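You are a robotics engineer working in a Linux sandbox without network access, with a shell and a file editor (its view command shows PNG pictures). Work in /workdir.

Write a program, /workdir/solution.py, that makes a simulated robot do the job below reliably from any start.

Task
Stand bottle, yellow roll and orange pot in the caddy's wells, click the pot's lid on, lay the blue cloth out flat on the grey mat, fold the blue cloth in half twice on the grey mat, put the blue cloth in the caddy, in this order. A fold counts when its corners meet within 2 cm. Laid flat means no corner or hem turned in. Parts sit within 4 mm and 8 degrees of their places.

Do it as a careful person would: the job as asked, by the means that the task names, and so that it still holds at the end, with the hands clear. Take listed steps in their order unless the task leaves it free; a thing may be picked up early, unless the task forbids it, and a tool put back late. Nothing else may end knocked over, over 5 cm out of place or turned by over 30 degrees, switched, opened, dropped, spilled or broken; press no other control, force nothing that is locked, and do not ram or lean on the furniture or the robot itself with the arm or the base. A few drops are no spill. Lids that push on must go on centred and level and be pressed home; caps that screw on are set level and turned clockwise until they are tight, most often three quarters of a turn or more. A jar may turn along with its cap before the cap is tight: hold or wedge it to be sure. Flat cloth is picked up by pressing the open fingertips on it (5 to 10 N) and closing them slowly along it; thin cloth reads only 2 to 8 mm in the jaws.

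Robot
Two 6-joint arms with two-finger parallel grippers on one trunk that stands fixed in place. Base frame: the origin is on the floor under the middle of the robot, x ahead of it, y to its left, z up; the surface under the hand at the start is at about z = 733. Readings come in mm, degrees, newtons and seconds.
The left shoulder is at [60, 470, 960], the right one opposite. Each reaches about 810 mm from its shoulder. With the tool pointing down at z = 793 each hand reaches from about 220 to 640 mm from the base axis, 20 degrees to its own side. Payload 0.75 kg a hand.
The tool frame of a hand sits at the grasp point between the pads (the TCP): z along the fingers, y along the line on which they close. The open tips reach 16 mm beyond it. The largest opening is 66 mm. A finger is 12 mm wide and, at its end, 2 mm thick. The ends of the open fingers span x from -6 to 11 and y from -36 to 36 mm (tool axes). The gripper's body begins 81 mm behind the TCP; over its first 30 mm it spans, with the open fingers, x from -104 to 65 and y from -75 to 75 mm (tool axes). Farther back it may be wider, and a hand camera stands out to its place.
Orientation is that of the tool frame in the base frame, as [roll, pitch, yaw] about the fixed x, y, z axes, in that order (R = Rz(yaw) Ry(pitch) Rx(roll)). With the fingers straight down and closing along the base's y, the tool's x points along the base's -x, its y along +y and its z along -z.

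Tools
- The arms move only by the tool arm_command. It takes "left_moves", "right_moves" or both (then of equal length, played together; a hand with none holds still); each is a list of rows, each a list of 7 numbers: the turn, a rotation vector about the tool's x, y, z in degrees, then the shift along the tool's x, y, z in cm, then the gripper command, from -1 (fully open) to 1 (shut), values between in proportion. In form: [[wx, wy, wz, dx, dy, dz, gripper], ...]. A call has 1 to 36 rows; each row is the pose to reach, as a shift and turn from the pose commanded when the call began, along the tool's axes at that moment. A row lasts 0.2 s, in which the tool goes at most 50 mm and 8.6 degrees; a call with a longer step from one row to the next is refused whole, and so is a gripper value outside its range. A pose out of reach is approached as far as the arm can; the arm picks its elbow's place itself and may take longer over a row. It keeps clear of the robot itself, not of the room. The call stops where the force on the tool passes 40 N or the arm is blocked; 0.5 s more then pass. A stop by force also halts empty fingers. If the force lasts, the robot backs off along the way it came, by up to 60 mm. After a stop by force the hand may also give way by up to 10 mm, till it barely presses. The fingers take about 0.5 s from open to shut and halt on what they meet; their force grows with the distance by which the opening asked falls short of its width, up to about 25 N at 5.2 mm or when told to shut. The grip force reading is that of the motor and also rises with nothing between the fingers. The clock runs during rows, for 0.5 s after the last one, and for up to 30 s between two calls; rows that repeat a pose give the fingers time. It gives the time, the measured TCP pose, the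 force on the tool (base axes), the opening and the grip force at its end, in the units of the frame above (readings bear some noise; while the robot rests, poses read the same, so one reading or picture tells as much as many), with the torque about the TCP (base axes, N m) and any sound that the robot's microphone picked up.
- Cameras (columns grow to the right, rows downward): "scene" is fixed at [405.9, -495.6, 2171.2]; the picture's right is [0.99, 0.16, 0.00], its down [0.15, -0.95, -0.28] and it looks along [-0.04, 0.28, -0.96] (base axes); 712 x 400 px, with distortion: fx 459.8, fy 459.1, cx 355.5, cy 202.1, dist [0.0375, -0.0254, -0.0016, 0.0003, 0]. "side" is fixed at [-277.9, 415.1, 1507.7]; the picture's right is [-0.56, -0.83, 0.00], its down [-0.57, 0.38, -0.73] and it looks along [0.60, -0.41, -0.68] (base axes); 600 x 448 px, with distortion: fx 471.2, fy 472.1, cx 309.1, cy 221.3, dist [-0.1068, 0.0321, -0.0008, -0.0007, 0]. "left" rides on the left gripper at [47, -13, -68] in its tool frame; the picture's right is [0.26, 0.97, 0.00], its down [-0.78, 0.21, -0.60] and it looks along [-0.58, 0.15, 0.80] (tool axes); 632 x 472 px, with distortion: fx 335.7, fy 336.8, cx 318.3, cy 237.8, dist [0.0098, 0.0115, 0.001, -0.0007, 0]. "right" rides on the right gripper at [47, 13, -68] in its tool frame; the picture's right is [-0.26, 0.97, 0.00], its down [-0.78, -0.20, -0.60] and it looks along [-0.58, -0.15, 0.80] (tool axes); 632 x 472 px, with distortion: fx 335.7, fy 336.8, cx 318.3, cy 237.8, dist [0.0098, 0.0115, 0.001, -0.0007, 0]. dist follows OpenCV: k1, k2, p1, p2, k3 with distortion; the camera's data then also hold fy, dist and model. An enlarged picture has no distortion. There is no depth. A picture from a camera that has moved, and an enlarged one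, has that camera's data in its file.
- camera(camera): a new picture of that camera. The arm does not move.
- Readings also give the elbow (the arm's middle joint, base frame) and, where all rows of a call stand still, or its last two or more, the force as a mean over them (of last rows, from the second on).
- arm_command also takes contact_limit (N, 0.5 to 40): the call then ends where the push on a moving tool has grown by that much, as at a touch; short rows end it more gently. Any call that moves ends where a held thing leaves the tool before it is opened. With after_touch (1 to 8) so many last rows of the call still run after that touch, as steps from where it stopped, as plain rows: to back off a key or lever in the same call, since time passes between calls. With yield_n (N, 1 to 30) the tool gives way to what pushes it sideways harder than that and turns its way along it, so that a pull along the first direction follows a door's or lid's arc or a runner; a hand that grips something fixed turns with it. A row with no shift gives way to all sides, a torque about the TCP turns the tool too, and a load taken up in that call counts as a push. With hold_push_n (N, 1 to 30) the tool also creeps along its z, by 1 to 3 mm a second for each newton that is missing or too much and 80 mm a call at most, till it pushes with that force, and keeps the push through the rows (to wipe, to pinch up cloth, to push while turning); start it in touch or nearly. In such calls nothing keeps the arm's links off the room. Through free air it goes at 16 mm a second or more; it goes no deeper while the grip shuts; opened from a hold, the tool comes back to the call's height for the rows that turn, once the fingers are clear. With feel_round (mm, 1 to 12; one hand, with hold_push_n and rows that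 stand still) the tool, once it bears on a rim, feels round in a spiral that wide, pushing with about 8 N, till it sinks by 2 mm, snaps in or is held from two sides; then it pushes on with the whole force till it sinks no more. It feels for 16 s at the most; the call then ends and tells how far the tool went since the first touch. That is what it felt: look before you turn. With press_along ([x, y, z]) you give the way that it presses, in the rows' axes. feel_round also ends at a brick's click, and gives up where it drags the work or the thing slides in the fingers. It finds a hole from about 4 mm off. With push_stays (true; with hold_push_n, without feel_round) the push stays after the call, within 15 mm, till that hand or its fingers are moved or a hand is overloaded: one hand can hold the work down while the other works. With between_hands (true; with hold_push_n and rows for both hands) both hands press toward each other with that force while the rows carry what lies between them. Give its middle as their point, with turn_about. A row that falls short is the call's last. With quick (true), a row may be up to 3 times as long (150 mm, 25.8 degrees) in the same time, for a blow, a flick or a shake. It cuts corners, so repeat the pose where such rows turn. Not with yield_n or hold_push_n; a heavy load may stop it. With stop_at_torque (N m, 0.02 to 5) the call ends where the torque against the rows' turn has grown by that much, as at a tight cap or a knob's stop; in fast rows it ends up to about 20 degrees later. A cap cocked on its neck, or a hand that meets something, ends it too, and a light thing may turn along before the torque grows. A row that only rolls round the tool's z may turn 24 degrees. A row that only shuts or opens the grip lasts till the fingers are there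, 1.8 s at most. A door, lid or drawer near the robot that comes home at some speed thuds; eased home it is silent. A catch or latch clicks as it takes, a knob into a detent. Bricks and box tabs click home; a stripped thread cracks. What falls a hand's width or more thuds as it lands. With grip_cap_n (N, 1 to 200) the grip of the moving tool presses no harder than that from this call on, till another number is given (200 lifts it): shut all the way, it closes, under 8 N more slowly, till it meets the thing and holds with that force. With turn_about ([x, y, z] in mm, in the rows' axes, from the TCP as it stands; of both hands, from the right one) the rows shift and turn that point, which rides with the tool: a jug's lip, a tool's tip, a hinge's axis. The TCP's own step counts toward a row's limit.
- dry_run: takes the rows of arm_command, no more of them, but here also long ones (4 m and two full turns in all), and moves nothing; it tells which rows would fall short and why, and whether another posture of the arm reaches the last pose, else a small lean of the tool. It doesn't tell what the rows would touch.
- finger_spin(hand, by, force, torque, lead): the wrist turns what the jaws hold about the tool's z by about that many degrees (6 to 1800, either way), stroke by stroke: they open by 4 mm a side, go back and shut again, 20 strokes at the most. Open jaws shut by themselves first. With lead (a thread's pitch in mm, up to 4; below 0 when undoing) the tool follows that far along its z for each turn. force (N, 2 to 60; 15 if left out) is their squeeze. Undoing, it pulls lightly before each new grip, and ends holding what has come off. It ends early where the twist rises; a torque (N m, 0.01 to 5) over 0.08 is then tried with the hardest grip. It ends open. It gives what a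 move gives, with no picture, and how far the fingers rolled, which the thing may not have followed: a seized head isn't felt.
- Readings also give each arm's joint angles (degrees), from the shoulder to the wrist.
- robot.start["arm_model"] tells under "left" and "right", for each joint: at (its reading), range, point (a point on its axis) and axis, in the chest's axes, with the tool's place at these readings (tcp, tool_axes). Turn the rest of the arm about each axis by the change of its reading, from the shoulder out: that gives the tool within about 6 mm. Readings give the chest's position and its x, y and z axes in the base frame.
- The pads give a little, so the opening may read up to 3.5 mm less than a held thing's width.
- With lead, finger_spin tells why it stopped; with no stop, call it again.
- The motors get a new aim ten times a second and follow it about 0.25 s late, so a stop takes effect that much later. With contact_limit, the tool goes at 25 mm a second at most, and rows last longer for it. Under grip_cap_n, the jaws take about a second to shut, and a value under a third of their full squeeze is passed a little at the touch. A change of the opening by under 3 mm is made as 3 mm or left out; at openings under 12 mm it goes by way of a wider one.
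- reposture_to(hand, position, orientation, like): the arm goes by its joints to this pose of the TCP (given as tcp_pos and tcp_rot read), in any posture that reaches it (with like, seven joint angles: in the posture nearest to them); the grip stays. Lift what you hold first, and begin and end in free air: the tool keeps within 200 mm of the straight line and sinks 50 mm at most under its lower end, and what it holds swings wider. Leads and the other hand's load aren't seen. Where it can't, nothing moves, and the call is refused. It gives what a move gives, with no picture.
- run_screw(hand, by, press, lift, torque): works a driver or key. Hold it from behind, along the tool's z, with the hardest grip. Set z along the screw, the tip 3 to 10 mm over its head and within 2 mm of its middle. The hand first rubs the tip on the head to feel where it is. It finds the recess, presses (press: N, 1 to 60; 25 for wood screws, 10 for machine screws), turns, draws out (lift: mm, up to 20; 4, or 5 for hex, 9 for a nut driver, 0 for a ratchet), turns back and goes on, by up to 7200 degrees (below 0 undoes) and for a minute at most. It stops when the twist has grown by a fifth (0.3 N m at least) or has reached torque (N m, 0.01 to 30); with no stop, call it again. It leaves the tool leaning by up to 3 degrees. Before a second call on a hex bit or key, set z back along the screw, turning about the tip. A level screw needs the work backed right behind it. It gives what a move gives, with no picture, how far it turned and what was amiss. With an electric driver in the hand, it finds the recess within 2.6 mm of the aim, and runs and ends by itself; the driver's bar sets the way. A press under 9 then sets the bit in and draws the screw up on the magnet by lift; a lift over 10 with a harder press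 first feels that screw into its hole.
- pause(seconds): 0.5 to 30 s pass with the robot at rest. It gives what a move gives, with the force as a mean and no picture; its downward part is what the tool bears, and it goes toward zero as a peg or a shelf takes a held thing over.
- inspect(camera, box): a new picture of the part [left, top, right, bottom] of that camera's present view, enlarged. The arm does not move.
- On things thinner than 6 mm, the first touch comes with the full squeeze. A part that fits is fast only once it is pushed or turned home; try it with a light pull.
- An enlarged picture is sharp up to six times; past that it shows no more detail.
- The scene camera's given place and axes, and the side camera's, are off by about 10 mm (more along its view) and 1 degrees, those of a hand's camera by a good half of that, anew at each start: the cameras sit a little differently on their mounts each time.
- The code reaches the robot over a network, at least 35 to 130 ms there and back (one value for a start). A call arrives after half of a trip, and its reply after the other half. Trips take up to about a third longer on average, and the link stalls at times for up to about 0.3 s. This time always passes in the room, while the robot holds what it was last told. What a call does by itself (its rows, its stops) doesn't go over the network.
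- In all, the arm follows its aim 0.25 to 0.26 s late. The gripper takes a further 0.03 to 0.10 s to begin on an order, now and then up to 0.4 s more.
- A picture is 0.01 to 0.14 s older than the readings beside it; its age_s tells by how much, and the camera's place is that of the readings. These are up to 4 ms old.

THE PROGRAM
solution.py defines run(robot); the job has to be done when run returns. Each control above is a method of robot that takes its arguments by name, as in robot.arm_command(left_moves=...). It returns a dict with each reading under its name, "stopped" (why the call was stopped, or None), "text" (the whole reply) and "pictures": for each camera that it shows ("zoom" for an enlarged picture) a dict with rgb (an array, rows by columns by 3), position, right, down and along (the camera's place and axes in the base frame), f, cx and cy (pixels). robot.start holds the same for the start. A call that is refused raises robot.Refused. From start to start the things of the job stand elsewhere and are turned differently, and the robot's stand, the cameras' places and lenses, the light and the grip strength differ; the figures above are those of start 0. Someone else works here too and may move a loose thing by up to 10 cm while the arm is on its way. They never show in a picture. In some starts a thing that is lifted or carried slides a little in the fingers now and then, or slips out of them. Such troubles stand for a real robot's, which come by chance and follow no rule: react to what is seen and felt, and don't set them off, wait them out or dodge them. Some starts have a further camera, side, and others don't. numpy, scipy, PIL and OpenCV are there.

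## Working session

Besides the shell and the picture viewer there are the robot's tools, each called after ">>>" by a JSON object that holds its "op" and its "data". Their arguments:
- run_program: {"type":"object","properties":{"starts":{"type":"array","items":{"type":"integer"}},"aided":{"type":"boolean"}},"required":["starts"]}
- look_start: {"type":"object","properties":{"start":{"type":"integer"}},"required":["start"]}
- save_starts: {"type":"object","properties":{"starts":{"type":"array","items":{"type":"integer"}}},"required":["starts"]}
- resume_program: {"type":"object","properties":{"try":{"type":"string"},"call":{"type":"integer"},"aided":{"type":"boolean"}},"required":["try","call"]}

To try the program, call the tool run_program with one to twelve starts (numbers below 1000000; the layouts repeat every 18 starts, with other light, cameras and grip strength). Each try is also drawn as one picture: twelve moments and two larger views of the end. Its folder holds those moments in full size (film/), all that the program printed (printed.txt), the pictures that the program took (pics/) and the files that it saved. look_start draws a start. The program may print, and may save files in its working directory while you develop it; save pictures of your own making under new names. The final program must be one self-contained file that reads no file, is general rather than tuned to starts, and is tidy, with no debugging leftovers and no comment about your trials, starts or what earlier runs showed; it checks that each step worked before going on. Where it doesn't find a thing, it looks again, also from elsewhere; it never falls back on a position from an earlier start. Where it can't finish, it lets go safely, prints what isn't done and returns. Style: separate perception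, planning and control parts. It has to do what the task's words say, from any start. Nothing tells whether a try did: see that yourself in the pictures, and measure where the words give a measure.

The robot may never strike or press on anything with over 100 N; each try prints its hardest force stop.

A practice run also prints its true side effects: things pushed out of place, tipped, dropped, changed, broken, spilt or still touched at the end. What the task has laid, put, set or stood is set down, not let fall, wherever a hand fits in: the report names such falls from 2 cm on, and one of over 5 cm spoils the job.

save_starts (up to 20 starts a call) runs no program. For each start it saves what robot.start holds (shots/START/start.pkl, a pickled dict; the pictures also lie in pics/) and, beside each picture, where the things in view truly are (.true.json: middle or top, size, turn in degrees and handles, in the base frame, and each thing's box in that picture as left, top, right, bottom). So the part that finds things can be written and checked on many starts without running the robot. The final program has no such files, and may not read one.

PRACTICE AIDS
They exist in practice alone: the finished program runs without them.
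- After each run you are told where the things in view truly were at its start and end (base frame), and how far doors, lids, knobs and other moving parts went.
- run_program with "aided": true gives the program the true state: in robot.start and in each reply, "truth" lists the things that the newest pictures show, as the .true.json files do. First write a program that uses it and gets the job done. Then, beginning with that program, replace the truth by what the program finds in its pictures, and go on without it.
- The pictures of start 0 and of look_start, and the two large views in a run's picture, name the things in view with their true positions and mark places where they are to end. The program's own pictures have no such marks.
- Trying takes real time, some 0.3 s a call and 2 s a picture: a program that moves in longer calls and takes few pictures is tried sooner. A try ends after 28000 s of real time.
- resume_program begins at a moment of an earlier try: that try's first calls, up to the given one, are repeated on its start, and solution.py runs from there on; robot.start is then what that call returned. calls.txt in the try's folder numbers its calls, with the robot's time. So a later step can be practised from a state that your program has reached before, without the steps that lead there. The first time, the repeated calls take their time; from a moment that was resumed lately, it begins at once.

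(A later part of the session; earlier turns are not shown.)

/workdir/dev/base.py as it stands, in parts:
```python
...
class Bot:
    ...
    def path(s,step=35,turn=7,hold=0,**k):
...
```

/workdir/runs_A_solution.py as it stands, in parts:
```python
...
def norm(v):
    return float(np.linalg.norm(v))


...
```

>>> {"op": "run_program", "data": {"starts": [200,201,202,203,204,205,207,208,211,213,214,216]}}

```text
start 200: the program ran to its end; ended at 914 s after 653 calls; force stops 0; side effects: none; picture: runs/127_start200/film.png
truly, at the start (base frame, mm): caddy middle [476.0, -285.0, 745.0], turned 93.0 degrees; small cleaner bottle middle [351.0, 305.0, 782.0], turned 11.0 degrees; bag roll middle [495.0, 275.0, 772.0], turned 150.0 degrees; shard pot middle [299.0, 460.0, 760.0], turned 9.0 degrees; shard pot lid middle [477.0, 379.0, 743.0], turned 96.0 degrees; blue cloth middle [643.0, 373.0, 747.0], its own corners [[682.0, 446.0, 731.0], [636.0, 381.0, 731.0], [554.0, 298.0, 731.0], [687.0, 349.0, 731.0]], 20% lying open; grey mat top [475.0, 29.0, 733.0], turned -90.0 degrees; caddy top [511.0, -283.0, 734.0], turned 93.0 degrees
truly, at the end (base frame, mm): caddy middle [476.0, -284.0, 745.0], turned 93.0 degrees; small cleaner bottle middle [382.0, -359.0, 786.0], turned 58.0 degrees; bag roll middle [375.0, -211.0, 776.0], turned 84.0 degrees; shard pot middle [378.0, -282.0, 764.0], turned -58.0 degrees; shard pot lid middle [378.0, -282.0, 801.0], turned 90.0 degrees; blue cloth middle [497.0, -272.0, 740.0], its own corners [[521.0, -187.0, 763.0], [532.0, -182.0, 763.0], [534.0, -189.0, 752.0], [532.0, -187.0, 752.0]], 26% lying open; grey mat top [475.0, 29.0, 733.0], turned -90.0 degrees; caddy top [511.0,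 -282.0, 734.0], turned 93.0 degrees; blue tablet carton middle [268.0, -555.0, 738.0], turned 3.0 degrees
truly, parts that move: white order box left back ear turns from 90 (shut) to 0 (open) degrees: 0 at the start, 0 to 0 on the way, 0 at the end; white order box left lid wing turns from 90 (shut) to 0 (open) degrees: 0 at the start, 0 to 0 on the way, 0 at the end; white order box left side turns from 90 (shut) to 0 (open) degrees: 0 at the start, 0 to 0 on the way, 0 at the end; white order box lid turns from 90 (shut) to 0 (open) degrees: -0 at the start, -0 to -0 on the way, -0 at the end; white order box lid flap turns from 90 (shut) to 0 (open) degrees: 0 at the start, 0 to 0 on the way, 0 at the end; white order box back wall turns from 90 (shut) to 0 (open) degrees: -0 at the start, -0 to -0 on the way, -0 at the end
the bottle slid in the fingers and was set down; looking again
The caddy is packed

start 201: the program ran to its end; ended at 940 s after 696 calls; force stops 0; side effects: none; picture: runs/127_start201/film.png
truly, at the start (base frame, mm): caddy middle [462.0, -341.0, 745.0], turned -133.0 degrees; small cleaner bottle middle [471.0, 261.0, 782.0], turned -78.0 degrees; bag roll middle [298.0, 237.0, 772.0], turned 122.0 degrees; shard pot middle [369.0, 391.0, 760.0], turned -113.0 degrees; shard pot lid middle [316.0, 305.0, 743.0], turned 77.0 degrees; blue cloth middle [629.0, 347.0, 747.0], its own corners [[653.0, 430.0, 731.0], [608.0, 376.0, 731.0], [589.0, 213.0, 734.0], [548.0, 328.0, 731.0]], 23% lying open; grey mat top [475.0, 29.0, 733.0], turned -90.0 degrees; caddy top [437.0, -317.0, 734.0], turned -133.0 degrees
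truly, at the end (base frame, mm): caddy middle [463.0, -341.0, 745.0], turned -133.0 degrees; small cleaner bottle middle [584.0, -356.0, 786.0], turned 43.0 degrees; bag roll middle [482.0, -464.0, 776.0], turned -172.0 degrees; shard pot middle [532.0, -412.0, 764.0], turned -69.0 degrees; shard pot lid middle [532.0, -412.0, 801.0], turned -161.0 degrees; blue cloth middle [423.0, -319.0, 738.0], its own corners [[386.0, -234.0, 753.0], [394.0, -226.0, 744.0], [394.0, -226.0, 746.0], [394.0, -227.0, 756.0]], 25% lying open; grey mat top [475.0, 29.0, 733.0], turned -90.0 degrees; caddy top [438.0, -317.0, 734.0], turned -133.0 degrees; green tablet carton middle [128.0, -555.0, 738.0], turned -2.0 degrees; blue tablet carton middle [268.0, -555.0, 738.0], turned 3.0 degrees
truly, parts that move: white order box left lid wing turns from 90 (shut) to 0 (open) degrees: 0 at the start, 0 to 0 on the way, 0 at the end; white order box left back ear turns from 90 (shut) to 0 (open) degrees: 0 at the start, 0 to 0 on the way, 0 at the end; white order box lid flap turns from 90 (shut) to 0 (open) degrees: 0 at the start, 0 to 0 on the way, 0 at the end; white order box lid turns from 90 (shut) to 0 (open) degrees: -0 at the start, -0 to -0 on the way, -0 at the end
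the lid is no longer where it was; looking again
The caddy is packed

start 202: the program ran to its end; ended at 1213 s after 857 calls; force stops 0; side effects: none; picture: runs/127_start202/film.png
truly, at the start (base frame, mm): caddy middle [445.0, -422.0, 745.0], turned 124.0 degrees; small cleaner bottle middle [378.0, 152.0, 782.0], turned -74.0 degrees; bag roll middle [413.0, 332.0, 772.0], turned -99.0 degrees; shard pot middle [305.0, 357.0, 760.0], turned 19.0 degrees; shard pot lid middle [272.0, 180.0, 743.0], turned -93.0 degrees; blue cloth middle [563.0, 232.0, 749.0], its own corners [[578.0, 329.0, 731.0], [577.0, 237.0, 731.0], [502.0, 91.0, 734.0], [646.0, 225.0, 732.0]], 27% lying open; grey mat top [425.0, -71.0, 733.0], turned -90.0 degrees; caddy top [474.0, -402.0, 734.0], turned 124.0 degrees
truly, at the end (base frame, mm): caddy middle [447.0, -420.0, 745.0], turned 124.0 degrees; small cleaner bottle middle [407.0, -534.0, 786.0], turned 5.0 degrees; bag roll middle [322.0, -412.0, 776.0], turned -117.0 degrees; shard pot middle [362.0, -470.0, 764.0], turned -10.0 degrees; shard pot lid middle [362.0, -470.0, 801.0], turned -67.0 degrees; blue cloth middle [462.0, -403.0, 739.0], its own corners [[459.0, -308.0, 743.0], [455.0, -305.0, 736.0], [463.0, -306.0, 736.0], [462.0, -302.0, 739.0]], 26% lying open; grey mat top [425.0, -71.0, 733.0], turned -90.0 degrees; caddy top [476.0, -400.0, 734.0], turned 124.0 degrees
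truly, parts that move: white order box left lid wing turns from 90 (shut) to 0 (open) degrees: 0 at the start, 0 to 0 on the way, 0 at the end; white order box left back ear turns from 90 (shut) to 0 (open) degrees: 0 at the start, 0 to 0 on the way, 0 at the end; white order box left side turns from 90 (shut) to 0 (open) degrees: 0 at the start, 0 to 0 on the way, 0 at the end; white order box lid turns from 90 (shut) to 0 (open) degrees: -0 at the start, -0 to -0 on the way, -0 at the end; white order box back wall turns from 90 (shut) to 0 (open) degrees: -0 at the start, -0 to -0 on the way, -0 at the end; white order box left front ear turns from 90 (shut) to 0 (open) degrees: -0 at the start, -0 to -0 on the way, -0 at the end
the bottle slid in the fingers and was set down; looking again
Spreading the cloth again: the second fold is uneven
The caddy is packed

start 203: the program ran to its end; ended at 879 s after 670 calls; force stops 0; side effects: none; picture: runs/127_start203/film.png
truly, at the start (base frame, mm): caddy middle [443.0, -340.0, 745.0], turned -152.0 degrees; small cleaner bottle middle [368.0, 323.0, 782.0], turned 13.0 degrees; bag roll middle [274.0, 260.0, 772.0], turned -113.0 degrees; shard pot middle [482.0, 295.0, 760.0], turned 32.0 degrees; shard pot lid middle [417.0, 432.0, 743.0], turned 141.0 degrees; blue cloth middle [603.0, 363.0, 748.0], its own corners [[628.0, 449.0, 731.0], [596.0, 362.0, 731.0], [563.0, 220.0, 731.0], [533.0, 391.0, 733.0]], 24% lying open; grey mat top [475.0, 29.0, 733.0], turned -90.0 degrees; caddy top [426.0, -309.0, 734.0], turned -152.0 degrees
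truly, at the end (base frame, mm): caddy middle [443.0, -340.0, 745.0], turned -152.0 degrees; small cleaner bottle middle [553.0, -393.0, 786.0], turned 138.0 degrees; bag roll middle [422.0, -463.0, 776.0], turned -65.0 degrees; shard pot middle [485.0, -430.0, 764.0], turned 44.0 degrees; shard pot lid middle [485.0, -430.0, 801.0], turned -136.0 degrees; blue cloth middle [433.0, -331.0, 738.0], its own corners [[338.0, -308.0, 737.0], [335.0, -313.0, 742.0], [337.0, -305.0, 742.0], [338.0, -305.0, 740.0]], 26% lying open; grey mat top [475.0, 29.0, 733.0], turned -90.0 degrees; caddy top [426.0, -309.0, 734.0], turned -152.0 degrees; blue tablet carton middle [268.0, -555.0, 738.0], turned 3.0 degrees
The caddy is packed

start 204: the program ran to its end; ended at 1857 s after 1162 calls; force stops 0; side effects: none; picture: runs/127_start204/film.png
truly, at the start (base frame, mm): caddy middle [488.0, -302.0, 745.0], turned 7.0 degrees; small cleaner bottle middle [295.0, 445.0, 782.0], turned 167.0 degrees; bag roll middle [469.0, 248.0, 772.0], turned -91.0 degrees; shard pot middle [319.0, 368.0, 760.0], turned -128.0 degrees; shard pot lid middle [351.0, 276.0, 743.0], turned 54.0 degrees; blue cloth middle [628.0, 352.0, 748.0], its own corners [[654.0, 429.0, 731.0], [614.0, 365.0, 731.0], [560.0, 223.0, 731.0], [575.0, 405.0, 733.0]], 27% lying open; grey mat top [475.0, 29.0, 733.0], turned -90.0 degrees; caddy top [492.0, -336.0, 734.0], turned 7.0 degrees
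truly, at the end (base frame, mm): caddy middle [490.0, -299.0, 745.0], turned 7.0 degrees; small cleaner bottle middle [408.0, -210.0, 786.0], turned 137.0 degrees; bag roll middle [556.0, -192.0, 776.0], turned 95.0 degrees; shard pot middle [484.0, -201.0, 764.0], turned 24.0 degrees; shard pot lid middle [484.0, -201.0, 801.0], turned -77.0 degrees; blue cloth middle [528.0, -352.0, 740.0], its own corners [[466.0, -426.0, 747.0], [474.0, -429.0, 751.0], [476.0, -431.0, 747.0], [468.0, -423.0, 748.0]], 24% lying open; grey mat top [475.0, 29.0, 733.0], turned -90.0 degrees; caddy top [494.0, -334.0, 734.0], turned 7.0 degrees; green tablet carton middle [128.0, -555.0, 738.0], turned -2.0 degrees; blue tablet carton middle [268.0, -555.0, 738.0], turned 3.0 degrees
truly, parts that move: white order box left side turns from 90 (shut) to 0 (open) degrees: 0 at the start, 0 to 0 on the way, 0 at the end; white order box left front ear turns from 90 (shut) to 0 (open) degrees: -0 at the start, -0 to -0 on the way, -0 at the end
the lid has slipped out of the hand; looking again
Spreading the cloth again: the second fold is uneven
The caddy is packed

start 205: the program ran to its end; ended at 3623 s after 2246 calls; force stops 0; side effects: none; picture: runs/127_start205/film.png
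truly, at the start (base frame, mm): caddy middle [450.0, -379.0, 745.0], turned 107.0 degrees; small cleaner bottle middle [422.0, 279.0, 782.0], turned -87.0 degrees; bag roll middle [489.0, 310.0, 772.0], turned -141.0 degrees; shard pot middle [323.0, 382.0, 760.0], turned -32.0 degrees; shard pot lid middle [498.0, 399.0, 743.0], turned -86.0 degrees; blue cloth middle [613.0, 394.0, 746.0], its own corners [[612.0, 476.0, 731.0], [639.0, 412.0, 731.0], [619.0, 249.0, 731.0], [534.0, 389.0, 731.0]], 25% lying open; grey mat top [475.0, 29.0, 733.0], turned -90.0 degrees; caddy top [483.0, -369.0, 734.0], turned 107.0 degrees
truly, at the end (base frame, mm): caddy middle [452.0, -382.0, 745.0], turned 106.0 degrees; small cleaner bottle middle [378.0, -477.0, 786.0], turned -31.0 degrees; bag roll middle [337.0, -334.0, 776.0], turned 175.0 degrees; shard pot middle [356.0, -402.0, 764.0], turned -80.0 degrees; shard pot lid middle [356.0, -402.0, 801.0], turned -92.0 degrees; blue cloth middle [477.0, -376.0, 739.0], its own corners [[509.0, -282.0, 739.0], [508.0, -280.0, 738.0], [511.0, -286.0, 745.0], [516.0, -284.0, 739.0]], 26% lying open; grey mat top [475.0, 29.0, 733.0], turned -90.0 degrees; caddy top [486.0, -373.0, 734.0], turned 106.0 degrees; blue tablet carton middle [268.0, -555.0, 738.0], turned 3.0 degrees
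truly, parts that move: white order box left back ear turns from 90 (shut) to 0 (open) degrees: 0 at the start, 0 to 0 on the way, 0 at the end; white order box left lid wing turns from 90 (shut) to 0 (open) degrees: 0 at the start, 0 to 0 on the way, 0 at the end; white order box left side turns from 90 (shut) to 0 (open) degrees: 0 at the start, 0 to 0 on the way, 0 at the end; white order box left front ear turns from 90 (shut) to 0 (open) degrees: -0 at the start, -0 to -0 on the way, -0 at the end; white order box back wall turns from 90 (shut) to 0 (open) degrees: -0 at the start, -0 to -0 on the way, -0 at the end; white order box lid turns from 90 (shut) to 0 (open) degrees: -0 at the start, -0 to -0 on the way, -0 at the end; white order box lid flap turns from 90 (shut) to 0 (open) degrees: 0 at the start, 0 to 0 on the way, 0 at the end
Spreading the cloth again: the folds have shifted
Spreading the cloth again: the second fold is uneven
Spreading the cloth again: the first fold is uneven
Spreading the cloth again: the cloth hangs over the tray's rim
Spreading the cloth again: a pinch has rumpled the cloth
The caddy is packed

start 207: the program ran to its end; ended at 736 s after 556 calls; force stops 0; side effects: none; picture: runs/127_start207/film.png
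truly, at the start (base frame, mm): caddy middle [385.0, -305.0, 745.0], turned -6.0 degrees; small cleaner bottle middle [314.0, 317.0, 782.0], turned -67.0 degrees; bag roll middle [297.0, 413.0, 772.0], turned 147.0 degrees; shard pot middle [380.0, 427.0, 760.0], turned 14.0 degrees; shard pot lid middle [409.0, 301.0, 743.0], turned 12.0 degrees; blue cloth middle [613.0, 333.0, 749.0], its own corners [[615.0, 435.0, 731.0], [637.0, 342.0, 731.0], [573.0, 189.0, 734.0], [699.0, 318.0, 760.0]], 29% lying open; grey mat top [475.0, 29.0, 733.0], turned -90.0 degrees; caddy top [382.0, -340.0, 734.0], turned -6.0 degrees
truly, at the end (base frame, mm): caddy middle [388.0, -304.0, 745.0], turned -7.0 degrees; small cleaner bottle middle [329.0, -199.0, 786.0], turned -111.0 degrees; bag roll middle [476.0, -217.0, 776.0], turned -67.0 degrees; shard pot middle [405.0, -207.0, 764.0], turned 179.0 degrees; shard pot lid middle [405.0, -207.0, 801.0], turned -114.0 degrees; blue cloth middle [385.0, -329.0, 738.0], its own corners [[462.0, -393.0, 737.0], [463.0, -394.0, 739.0], [463.0, -385.0, 740.0], [463.0, -391.0, 736.0]], 26% lying open; grey mat top [475.0, 29.0, 733.0], turned -90.0 degrees; caddy top [384.0, -339.0, 734.0], turned -7.0 degrees; blue tablet carton middle [268.0, -555.0, 738.0], turned 3.0 degrees
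truly, parts that move: white order box left lid wing turns from 90 (shut) to 0 (open) degrees: 0 at the start, 0 to 0 on the way, 0 at the end; white order box left back ear turns from 90 (shut) to 0 (open) degrees: 0 at the start, 0 to 0 on the way, 0 at the end; white order box left side turns from 90 (shut) to 0 (open) degrees: 0 at the start, 0 to 0 on the way, 0 at the end; white order box lid flap turns from 90 (shut) to 0 (open) degrees: 0 at the start, 0 to 0 on the way, 0 at the end; white order box lid turns from 90 (shut) to 0 (open) degrees: -0 at the start, -0 to -0 on the way, -0 at the end; white order box back wall turns from 90 (shut) to 0 (open) degrees: -0 at the start, -0 to -0 on the way, -0 at the end; white order box left front ear turns from 90 (shut) to 0 (open) degrees: -0 at the start, -0 to -0 on the way, -0 at the end
the pot is no longer where it was; looking again
The caddy is packed

start 208: the program ran to its end; ended at 794 s after 620 calls; force stops 0; side effects: none; picture: runs/127_start208/film.png
truly, at the start (base frame, mm): caddy middle [449.0, -357.0, 745.0], turned 177.0 degrees; small cleaner bottle middle [409.0, 275.0, 782.0], turned -179.0 degrees; bag roll middle [437.0, 219.0, 772.0], turned 149.0 degrees; shard pot middle [292.0, 337.0, 760.0], turned 146.0 degrees; shard pot lid middle [422.0, 394.0, 743.0], turned 111.0 degrees; blue cloth middle [578.0, 315.0, 750.0], its own corners [[568.0, 399.0, 731.0], [606.0, 342.0, 731.0], [582.0, 167.0, 731.0], [588.0, 350.0, 773.0]], 21% lying open; grey mat top [425.0, -21.0, 733.0], turned -90.0 degrees; caddy top [451.0, -322.0, 734.0], turned 177.0 degrees
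truly, at the end (base frame, mm): caddy middle [448.0, -358.0, 745.0], turned 176.0 degrees; small cleaner bottle middle [513.0, -460.0, 786.0], turned -59.0 degrees; bag roll middle [366.0, -450.0, 776.0], turned 178.0 degrees; shard pot middle [436.0, -456.0, 764.0], turned 161.0 degrees; shard pot lid middle [436.0, -456.0, 801.0], turned 163.0 degrees; blue cloth middle [454.0, -325.0, 738.0], its own corners [[392.0, -244.0, 735.0], [395.0, -242.0, 735.0], [399.0, -243.0, 741.0], [398.0, -253.0, 744.0]], 26% lying open; grey mat top [425.0, -21.0, 733.0], turned -90.0 degrees; caddy top [451.0, -323.0, 734.0], turned 176.0 degrees
truly, parts that move: white order box left back ear turns from 90 (shut) to 0 (open) degrees: 0 at the start, 0 to 0 on the way, 0 at the end; white order box left side turns from 90 (shut) to 0 (open) degrees: 0 at the start, 0 to 0 on the way, 0 at the end
The caddy is packed

start 211: the program ran to its end; ended at 3055 s after 1889 calls; force stops 0; side effects: none; picture: runs/127_start211/film.png
truly, at the start (base frame, mm): caddy middle [367.0, -350.0, 745.0], turned -179.0 degrees; small cleaner bottle middle [335.0, 206.0, 782.0], turned 89.0 degrees; bag roll middle [407.0, 223.0, 772.0], turned -158.0 degrees; shard pot middle [366.0, 388.0, 760.0], turned 128.0 degrees; shard pot lid middle [480.0, 304.0, 743.0], turned 0.0 degrees; blue cloth middle [635.0, 285.0, 748.0], its own corners [[626.0, 377.0, 731.0], [619.0, 287.0, 731.0], [605.0, 153.0, 736.0], [661.0, 191.0, 746.0]], 19% lying open; grey mat top [475.0, -21.0, 733.0], turned -90.0 degrees; caddy top [367.0, -315.0, 734.0], turned -179.0 degrees
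truly, at the end (base frame, mm): caddy middle [368.0, -351.0, 745.0], turned -180.0 degrees; small cleaner bottle middle [441.0, -449.0, 786.0], turned -117.0 degrees; bag roll middle [293.0, -449.0, 776.0], turned -131.0 degrees; shard pot middle [363.0, -449.0, 764.0], turned 138.0 degrees; shard pot lid middle [363.0, -449.0, 801.0], turned 65.0 degrees; blue cloth middle [363.0, -328.0, 739.0], its own corners [[429.0, -253.0, 739.0], [436.0, -271.0, 739.0], [434.0, -258.0, 740.0], [427.0, -256.0, 740.0]], 26% lying open; grey mat top [475.0, -21.0, 733.0], turned -90.0 degrees; caddy top [368.0, -316.0, 734.0], turned -180.0 degrees
truly, parts that move: white order box left lid wing turns from 90 (shut) to 0 (open) degrees: 0 at the start, 0 to 0 on the way, 0 at the end; white order box left back ear turns from 90 (shut) to 0 (open) degrees: 0 at the start, 0 to 0 on the way, 0 at the end; white order box lid flap turns from 90 (shut) to 0 (open) degrees: 0 at the start, 0 to 0 on the way, 0 at the end; white order box left side turns from 90 (shut) to 0 (open) degrees: 0 at the start, 0 to 0 on the way, 0 at the end; white order box lid turns from 90 (shut) to 0 (open) degrees: -0 at the start, -0 to -0 on the way, -0 at the end; white order box back wall turns from 90 (shut) to 0 (open) degrees: -0 at the start, -0 to -0 on the way, -0 at the end; white order box left front ear turns from 90 (shut) to 0 (open) degrees: -0 at the start, -0 to -0 on the way, -0 at the end
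the bottle slid in the fingers and was set down; looking again
the pot slid in the fingers and was set down; looking again
Spreading the cloth again: the second fold is uneven
Spreading the cloth again: the second fold is uneven
Spreading the cloth again: the second fold is uneven
Spreading the cloth again: the cloth hangs over the tray's rim
Spreading the cloth again: the folds have shifted
The caddy is packed

start 213: the program ran to its end; ended at 4137 s after 2524 calls; force stops 0; side effects: none; picture: runs/127_start213/film.png
truly, at the start (base frame, mm): caddy middle [454.0, -316.0, 745.0], turned 87.0 degrees; small cleaner bottle middle [465.0, 293.0, 782.0], turned -159.0 degrees; bag roll middle [429.0, 400.0, 772.0], turned 109.0 degrees; shard pot middle [322.0, 249.0, 760.0], turned 179.0 degrees; shard pot lid middle [305.0, 368.0, 743.0], turned -161.0 degrees; blue cloth middle [629.0, 305.0, 749.0], its own corners [[660.0, 393.0, 731.0], [663.0, 305.0, 731.0], [549.0, 184.0, 734.0], [699.0, 300.0, 727.0]], 27% lying open; grey mat top [475.0, 29.0, 733.0], turned -90.0 degrees; caddy top [489.0, -318.0, 734.0], turned 87.0 degrees
truly, at the end (base frame, mm): caddy middle [454.0, -315.0, 745.0], turned 87.0 degrees; small cleaner bottle middle [353.0, -383.0, 786.0], turned -117.0 degrees; bag roll middle [359.0, -234.0, 776.0], turned 39.0 degrees; shard pot middle [357.0, -305.0, 764.0], turned 109.0 degrees; shard pot lid middle [357.0, -305.0, 801.0], turned -178.0 degrees; blue cloth middle [479.0, -317.0, 739.0], its own corners [[538.0, -246.0, 746.0], [537.0, -238.0, 742.0], [543.0, -239.0, 743.0], [540.0, -240.0, 749.0]], 25% lying open; grey mat top [475.0, 29.0, 733.0], turned -90.0 degrees; caddy top [489.0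, -317.0, 734.0], turned 87.0 degrees; blue tablet carton middle [268.0, -555.0, 738.0], turned 3.0 degrees
truly, parts that move: white order box left back ear turns from 90 (shut) to 0 (open) degrees: 0 at the start, 0 to 0 on the way, 0 at the end; white order box left side turns from 90 (shut) to 0 (open) degrees: 0 at the start, 0 to 0 on the way, 0 at the end; white order box left lid wing turns from 90 (shut) to 0 (open) degrees: 0 at the start, 0 to 0 on the way, 0 at the end; white order box left front ear turns from 90 (shut) to 0 (open) degrees: -0 at the start, -0 to -0 on the way, -0 at the end; white order box back wall turns from 90 (shut) to 0 (open) degrees: -0 at the start, -0 to -0 on the way, -0 at the end; white order box lid turns from 90 (shut) to 0 (open) degrees: -0 at the start, -0 to -0 on the way, -0 at the end; white order box lid flap turns from 90 (shut) to 0 (open) degrees: 0 at the start, 0 to 0 on the way, 0 at the end
Spreading the cloth again: the second fold is uneven
Spreading the cloth again: the second fold is uneven
Spreading the cloth again: the second fold is uneven
Spreading the cloth again: the cloth hangs over the tray's rim
Spreading the cloth again: the first fold is uneven
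Spreading the cloth again: a pinch has rumpled the cloth
The caddy is packed

start 214: the program ran to its end; ended at 4691 s after 2663 calls; force stops 0; side effects: none; picture: runs/127_start214/film.png
truly, at the start (base frame, mm): caddy middle [539.0, -390.0, 745.0], turned -38.0 degrees; small cleaner bottle middle [439.0, 229.0, 782.0], turned -101.0 degrees; bag roll middle [396.0, 352.0, 772.0], turned 169.0 degrees; shard pot middle [520.0, 227.0, 760.0], turned 165.0 degrees; shard pot lid middle [538.0, 377.0, 743.0], turned -108.0 degrees; blue cloth middle [658.0, 261.0, 746.0], its own corners [[670.0, 343.0, 731.0], [669.0, 266.0, 731.0], [624.0, 120.0, 734.0], [626.0, 245.0, 745.0]], 21% lying open; grey mat top [525.0, -21.0, 733.0], turned -90.0 degrees; caddy top [518.0, -417.0, 734.0], turned -38.0 degrees
truly, at the end (base frame, mm): caddy middle [540.0, -390.0, 745.0], turned -39.0 degrees; small cleaner bottle middle [545.0, -270.0, 786.0], turned 143.0 degrees; bag roll middle [661.0, -362.0, 776.0], turned -162.0 degrees; shard pot middle [605.0, -317.0, 764.0], turned -69.0 degrees; shard pot lid middle [605.0, -317.0, 801.0], turned 80.0 degrees; blue cloth middle [527.0, -435.0, 740.0], its own corners [[431.0, -442.0, 737.0], [449.0, -453.0, 748.0], [429.0, -456.0, 735.0], [433.0, -438.0, 735.0]], 26% lying open; grey mat top [525.0, -21.0, 733.0], turned -90.0 degrees; caddy top [518.0, -417.0, 734.0], turned -39.0 degrees
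truly, parts that move: white order box left lid wing turns from 90 (shut) to 0 (open) degrees: 0 at the start, 0 to 0 on the way, 0 at the end; white order box left back ear turns from 90 (shut) to 0 (open) degrees: 0 at the start, 0 to 0 on the way, 0 at the end; white order box left side turns from 90 (shut) to 0 (open) degrees: 0 at the start, 0 to 0 on the way, 0 at the end; white order box lid flap turns from 90 (shut) to 0 (open) degrees: 0 at the start, 0 to 0 on the way, 0 at the end; white order box lid turns from 90 (shut) to 0 (open) degrees: -0 at the start, -0 to -0 on the way, -0 at the end; white order box left front ear turns from 90 (shut) to 0 (open) degrees: -0 at the start, -0 to -0 on the way, -0 at the end
Spreading the cloth again: the folds have shifted
Spreading the cloth again: the second fold is uneven
Spreading the cloth again: the cloth would not lie flat
Spreading the cloth again: the cloth hangs over the tray's rim
Spreading the cloth again: the second fold is uneven
The caddy is packed

start 216: the program ran to its end; ended at 736 s after 572 calls; force stops 1, the hardest at 40 N; side effects: none; picture: runs/127_start216/film.png
truly, at the start (base frame, mm): caddy middle [440.0, -356.0, 745.0], turned -39.0 degrees; small cleaner bottle middle [367.0, 453.0, 782.0], turned 39.0 degrees; bag roll middle [440.0, 281.0, 772.0], turned -80.0 degrees; shard pot middle [304.0, 262.0, 760.0], turned 79.0 degrees; shard pot lid middle [317.0, 370.0, 743.0], turned 5.0 degrees; blue cloth middle [590.0, 281.0, 747.0], its own corners [[586.0, 360.0, 731.0], [590.0, 276.0, 731.0], [605.0, 131.0, 734.0], [511.0, 255.0, 731.0]], 25% lying open; grey mat top [425.0, 29.0, 733.0], turned -90.0 degrees; caddy top [418.0, -384.0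, 734.0], turned -39.0 degrees
truly, at the end (base frame, mm): caddy middle [443.0, -355.0, 745.0], turned -39.0 degrees; small cleaner bottle middle [449.0, -233.0, 786.0], turned -77.0 degrees; bag roll middle [564.0, -328.0, 776.0], turned 21.0 degrees; shard pot middle [508.0, -283.0, 764.0], turned -148.0 degrees; shard pot lid middle [508.0, -283.0, 801.0], turned -162.0 degrees; blue cloth middle [424.0, -396.0, 738.0], its own corners [[324.0, -401.0, 737.0], [321.0, -413.0, 739.0], [333.0, -408.0, 740.0], [326.0, -401.0, 738.0]], 27% lying open; grey mat top [425.0, 29.0, 733.0], turned -90.0 degrees; caddy top [421.0, -382.0, 734.0], turned -39.0 degrees; blue tablet carton middle [218.0, -555.0, 738.0], turned 3.0 degrees
truly, parts that move: white order box left lid wing turns from 90 (shut) to 0 (open) degrees: 0 at the start, 0 to 0 on the way, 0 at the end; white order box left back ear turns from 90 (shut) to 0 (open) degrees: 0 at the start, 0 to 0 on the way, 0 at the end; white order box lid flap turns from 90 (shut) to 0 (open) degrees: 0 at the start, 0 to 0 on the way, 0 at the end; white order box lid turns from 90 (shut) to 0 (open) degrees: -0 at the start, -0 to -0 on the way, -0 at the end; white order box left side turns from 90 (shut) to 0 (open) degrees: 0 at the start, 0 to 0 on the way, 0 at the end; white order box back wall turns from 90 (shut) to 0 (open) degrees: -0 at the start, -0 to -0 on the way, -0 at the end
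The caddy is packed
```

```bash
cd /workdir; cmp solution.py runs_A_solution.py && echo "solution.py is the file that ran"; ls runs/127_start200; ls runs/127_start200/pics | tail -6; ls runs/127_start200/pics | wc -l; cat > dev/e127.py <<'E'
import numpy as np, itertools
D={
200:((476,-284),93,(382,-359,786),(375,-211,776),(378,-282,764),(378,-282,801),[[521,-187,763],[532,-182,763],[534,-189,752],[532,-187,752]]),
201:((463,-341),-133,(584,-356,786),(482,-464,776),(532,-412,764),(532,-412,801),[[386,-234,753],[394,-226,744],[394,-226,746],[394,-227,756]]),
202:((447,-420),124,(407,-534,786),(322,-412,776),(362,-470,764),(362,-470,801),[[459,-308,743],[455,-305,736],[463,-306,736],[462,-302,739]]),
203:((443,-340),-152,(553,-393,786),(422,-463,776),(485,-430,764),(485,-430,801),[[338,-308,737],[335,-313,742],[337,-305,742],[338,-305,740]]),
204:((490,-299),7,(408,-210,786),(556,-192,776),(484,-201,764),(484,-201,801),[[466,-426,747],[474,-429,751],[476,-431,747],[468,-423,748]]),
205:((452,-382),106,(378,-477,786),(337,-334,776),(356,-402,764),(356,-402,801),[[509,-282,739],[508,-280,738],[511,-286,745],[516,-284,739]]),
207:((388,-304),-7,(329,-199,786),(476,-217,776),(405,-207,764),(405,-207,801),[[462,-393,737],[463,-394,739],[463,-385,740],[463,-391,736]]),
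208:((448,-358),176,(513,-460,786),(366,-450,776),(436,-456,764),(436,-456,801),[[392,-244,735],[395,-242,735],[399,-243,741],[398,-253,744]]),
211:((368,-351),-180,(441,-449,786),(293,-449,776),(363,-449,764),(363,-449,801),[[429,-253,739],[436,-271,739],[434,-258,740],[427,-256,740]]),
213:((454,-315),87,(353,-383,786),(359,-234,776),(357,-305,764),(357,-305,801),[[538,-246,746],[537,-238,742],[543,-239,743],[540,-240,749]]),
214:((540,-390),-39,(545,-270,786),(661,-362,776),(605,-317,764),(605,-317,801),[[431,-442,737],[449,-453,748],[429,-456,735],[433,-438,735]]),
216:((443,-355),-39,(449,-233,786),(564,-328,776),(508,-283,764),(508,-283,801),[[324,-401,737],[321,-413,739],[333,-408,740],[326,-401,738]])}
W=np.array([(-70.5,98),(76.4,98),(5.7,98.2),(5.7,98.2)])
for k,(c,yaw,*P,C) in D.items():
    a=np.radians(yaw); R=np.array([[np.cos(a),-np.sin(a)],[np.sin(a),np.cos(a)]]); C=np.array(C,float)
    off=np.linalg.norm((np.array(P)[:,:2]-c)@R-W,axis=1); loc=(C[:,:2]-c)@R-(0,-35)
    print(k,'parts off',off.round(1),'gap %.1f'%max(np.linalg.norm(p-q) for p,q in itertools.combinations(C,2)),'beyond tray wall %.0f'%(np.abs(loc).max()-95),'top z',C[:,2].max())
E
python3 dev/e127.py
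```

```text
solution.py is the file that ran
calls.txt
film
film.png
pics
printed.txt
solution.py
705_zoom.json
705_zoom.png
706_zoom.json
706_zoom.png
707_zoom.json
707_zoom.png
438
200 parts off [0.6 2.  1.5 1.5] gap 17.1 beyond tray wall 4 top z 763.0
201 parts off [1.3 0.6 1.1 1.1] gap 14.5 beyond tray wall -1 top z 756.0
202 parts off [2.  1.2 0.4 0.4] gap 8.6 beyond tray wall -4 top z 743.0
203 parts off [1.8 0.8 1.1 1.1] gap 8.8 beyond tray wall -12 top z 742.0
204 parts off [0.3 2.2 0.4 0.4] gap 11.4 beyond tray wall -1 top z 751.0
205 parts off [0.8 1.6 1.6 1.6] gap 9.7 beyond tray wall -12 top z 745.0
207 parts off [1.3 1.  0.7 0.7] gap 9.1 beyond tray wall -10 top z 740.0
208 parts off [1.7 1.1 0.7 0.7] gap 14.5 beyond tray wall -18 top z 744.0
211 parts off [2.5 1.4 0.7 0.7] gap 19.3 beyond tray wall -27 top z 740.0
213 parts off [2.8 1.2 1.1 1.1] gap 9.1 beyond tray wall -14 top z 749.0
214 parts off [2.  0.1 1.3 1.3] gap 25.5 beyond tray wall -9 top z 748.0
216 parts off [1.7 1.1 1.4 1.4] gap 13.0 beyond tray wall -8 top z 740.0
```

View /workdir/runs/127_start214/film.png

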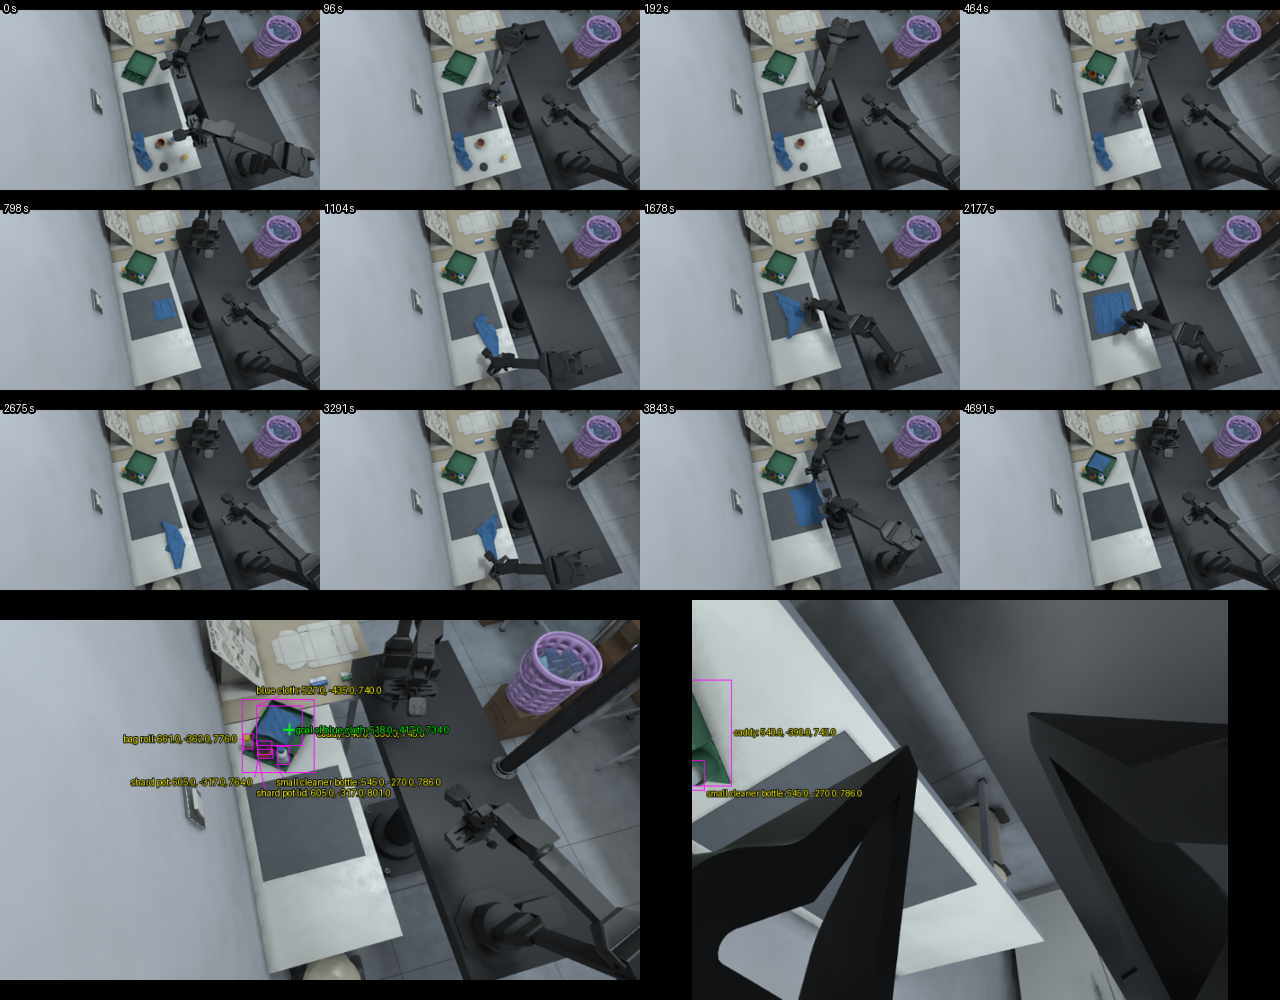

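```bash
cd /workdir && cmp solution.py runs_A_solution.py && echo same && wc -l solution.py && grep -nE "open\(|truth|pickle|imwrite|\.save\(" solution.py; for s in 200 214; do ls runs/127_start$s; ls runs/127_start$s/pics | grep png | tail -8; tail -n 14 runs/127_start$s/printed.txt; done
```

```text
same
2964 solution.py
calls.txt
film
film.png
pics
printed.txt
solution.py
684_zoom.png
697_zoom.png
702_zoom.png
703_zoom.png
704_zoom.png
705_zoom.png
706_zoom.png
707_zoom.png
the bottle slid in the fingers and was set down; looking again
The caddy is packed
calls.txt
film
film.png
pics
printed.txt
solution.py
961_zoom.png
963_left.png
964_right.png
966_left.png
967_right.png
986_zoom.png
987_zoom.png
988_zoom.png
Spreading the cloth again: the folds have shifted
Spreading the cloth again: the second fold is uneven
Spreading the cloth again: the cloth would not lie flat
Spreading the cloth again: the cloth hangs over the tray's rim
Spreading the cloth again: the second fold is uneven
The caddy is packed
```

```bash
cd /workdir && cat dev/e127.py | head -60; python3 dev/e127.py 2>&1 | tail -40
```

```text
import numpy as np, itertools
D={
200:((476,-284),93,(382,-359,786),(375,-211,776),(378,-282,764),(378,-282,801),[[521,-187,763],[532,-182,763],[534,-189,752],[532,-187,752]]),
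201:((463,-341),-133,(584,-356,786),(482,-464,776),(532,-412,764),(532,-412,801),[[386,-234,753],[394,-226,744],[394,-226,746],[394,-227,756]]),
202:((447,-420),124,(407,-534,786),(322,-412,776),(362,-470,764),(362,-470,801),[[459,-308,743],[455,-305,736],[463,-306,736],[462,-302,739]]),
203:((443,-340),-152,(553,-393,786),(422,-463,776),(485,-430,764),(485,-430,801),[[338,-308,737],[335,-313,742],[337,-305,742],[338,-305,740]]),
204:((490,-299),7,(408,-210,786),(556,-192,776),(484,-201,764),(484,-201,801),[[466,-426,747],[474,-429,751],[476,-431,747],[468,-423,748]]),
205:((452,-382),106,(378,-477,786),(337,-334,776),(356,-402,764),(356,-402,801),[[509,-282,739],[508,-280,738],[511,-286,745],[516,-284,739]]),
207:((388,-304),-7,(329,-199,786),(476,-217,776),(405,-207,764),(405,-207,801),[[462,-393,737],[463,-394,739],[463,-385,740],[463,-391,736]]),
208:((448,-358),176,(513,-460,786),(366,-450,776),(436,-456,764),(436,-456,801),[[392,-244,735],[395,-242,735],[399,-243,741],[398,-253,744]]),
211:((368,-351),-180,(441,-449,786),(293,-449,776),(363,-449,764),(363,-449,801),[[429,-253,739],[436,-271,739],[434,-258,740],[427,-256,740]]),
213:((454,-315),87,(353,-383,786),(359,-234,776),(357,-305,764),(357,-305,801),[[538,-246,746],[537,-238,742],[543,-239,743],[540,-240,749]]),
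214:((540,-390),-39,(545,-270,786),(661,-362,776),(605,-317,764),(605,-317,801),[[431,-442,737],[449,-453,748],[429,-456,735],[433,-438,735]]),
216:((443,-355),-39,(449,-233,786),(564,-328,776),(508,-283,764),(508,-283,801),[[324,-401,737],[321,-413,739],[333,-408,740],[326,-401,738]])}
W=np.array([(-70.5,98),(76.4,98),(5.7,98.2),(5.7,98.2)])
for k,(c,yaw,*P,C) in D.items():
    a=np.radians(yaw); R=np.array([[np.cos(a),-np.sin(a)],[np.sin(a),np.cos(a)]]); C=np.array(C,float)
    off=np.linalg.norm((np.array(P)[:,:2]-c)@R-W,axis=1); loc=(C[:,:2]-c)@R-(0,-35)
    print(k,'parts off',off.round(1),'gap %.1f'%max(np.linalg.norm(p-q) for p,q in itertools.combinations(C,2)),'beyond tray wall %.0f'%(np.abs(loc).max()-95),'top z',C[:,2].max())
200 parts off [0.6 2.  1.5 1.5] gap 17.1 beyond tray wall 4 top z 763.0
201 parts off [1.3 0.6 1.1 1.1] gap 14.5 beyond tray wall -1 top z 756.0
202 parts off [2.  1.2 0.4 0.4] gap 8.6 beyond tray wall -4 top z 743.0
203 parts off [1.8 0.8 1.1 1.1] gap 8.8 beyond tray wall -12 top z 742.0
204 parts off [0.3 2.2 0.4 0.4] gap 11.4 beyond tray wall -1 top z 751.0
205 parts off [0.8 1.6 1.6 1.6] gap 9.7 beyond tray wall -12 top z 745.0
207 parts off [1.3 1.  0.7 0.7] gap 9.1 beyond tray wall -10 top z 740.0
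208 parts off [1.7 1.1 0.7 0.7] gap 14.5 beyond tray wall -18 top z 744.0
211 parts off [2.5 1.4 0.7 0.7] gap 19.3 beyond tray wall -27 top z 740.0
213 parts off [2.8 1.2 1.1 1.1] gap 9.1 beyond tray wall -14 top z 749.0
214 parts off [2.  0.1 1.3 1.3] gap 25.5 beyond tray wall -9 top z 748.0
216 parts off [1.7 1.1 1.4 1.4] gap 13.0 beyond tray wall -8 top z 740.0
```

```bash
cd /workdir && for s in 200 214; do ls runs/127_start$s/film; done; python3 - <<'E'
from PIL import Image
import glob
ims=[]
for p in ['runs/127_start200/pics/707_zoom.png','runs/127_start214/pics/988_zoom.png']:
    im=Image.open(p).convert('RGB'); print(p, im.size); ims.append(im)
h=600
ims=[i.resize((int(i.width*h/i.height),h)) for i in ims]
W=sum(i.width for i in ims)+10
o=Image.new('RGB',(W,h),'white'); x=0
for i in ims: o.paste(i,(x,0)); x+=i.width+10
o.save('/tmp/ends_200_214.png')
E
```

```text
00_0s.png
01_34s.png
02_71s.png
03_110s.png
04_155s.png
05_225s.png
06_279s.png
07_385s.png
08_539s.png
09_672s.png
10_787s.png
11_914s.png
00_0s.png
01_96s.png
02_192s.png
03_464s.png
04_798s.png
05_1104s.png
06_1678s.png
07_2177s.png
08_2675s.png
09_3291s.png
10_3843s.png
11_4691s.png
runs/127_start200/pics/707_zoom.png (712, 398)
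runs/127_start214/pics/988_zoom.png (712, 398)
```

View /tmp/ends_200_214.png

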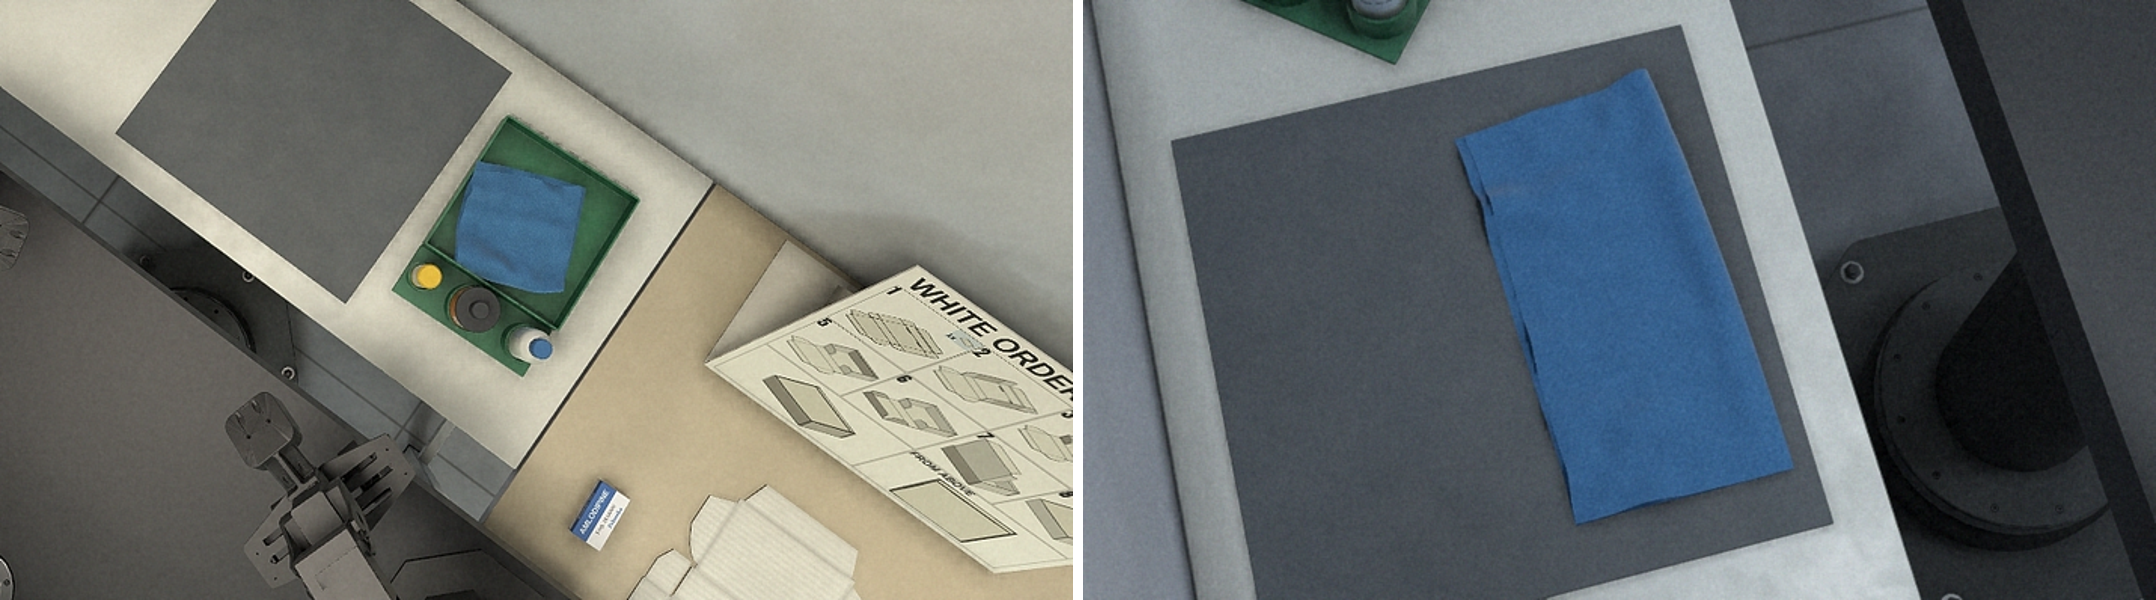

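```bash
cd /workdir && python3 - <<'E'
from PIL import Image, ImageDraw
import glob, os
fs=sorted(glob.glob('runs/127_start214/pics/*_zoom.png'),key=lambda p:int(os.path.basename(p).split('_')[0]))
print(fs[-8:])
o=Image.new('RGB',(712*3,400*2),'white')
for k,p in enumerate(fs[-6:]):
    im=Image.open(p).convert('RGB'); im.thumbnail((712,400)); ImageDraw.Draw(im).text((4,4),os.path.basename(p),fill='red')
    o.paste(im,(712*(k%3),400*(k//3)))
o.save('/tmp/end214.png')
E
```

```text
['runs/127_start214/pics/2728_zoom.png', 'runs/127_start214/pics/2739_zoom.png', 'runs/127_start214/pics/2744_zoom.png', 'runs/127_start214/pics/2745_zoom.png', 'runs/127_start214/pics/2746_zoom.png', 'runs/127_start214/pics/2747_zoom.png', 'runs/127_start214/pics/2748_zoom.png', 'runs/127_start214/pics/2749_zoom.png']
```

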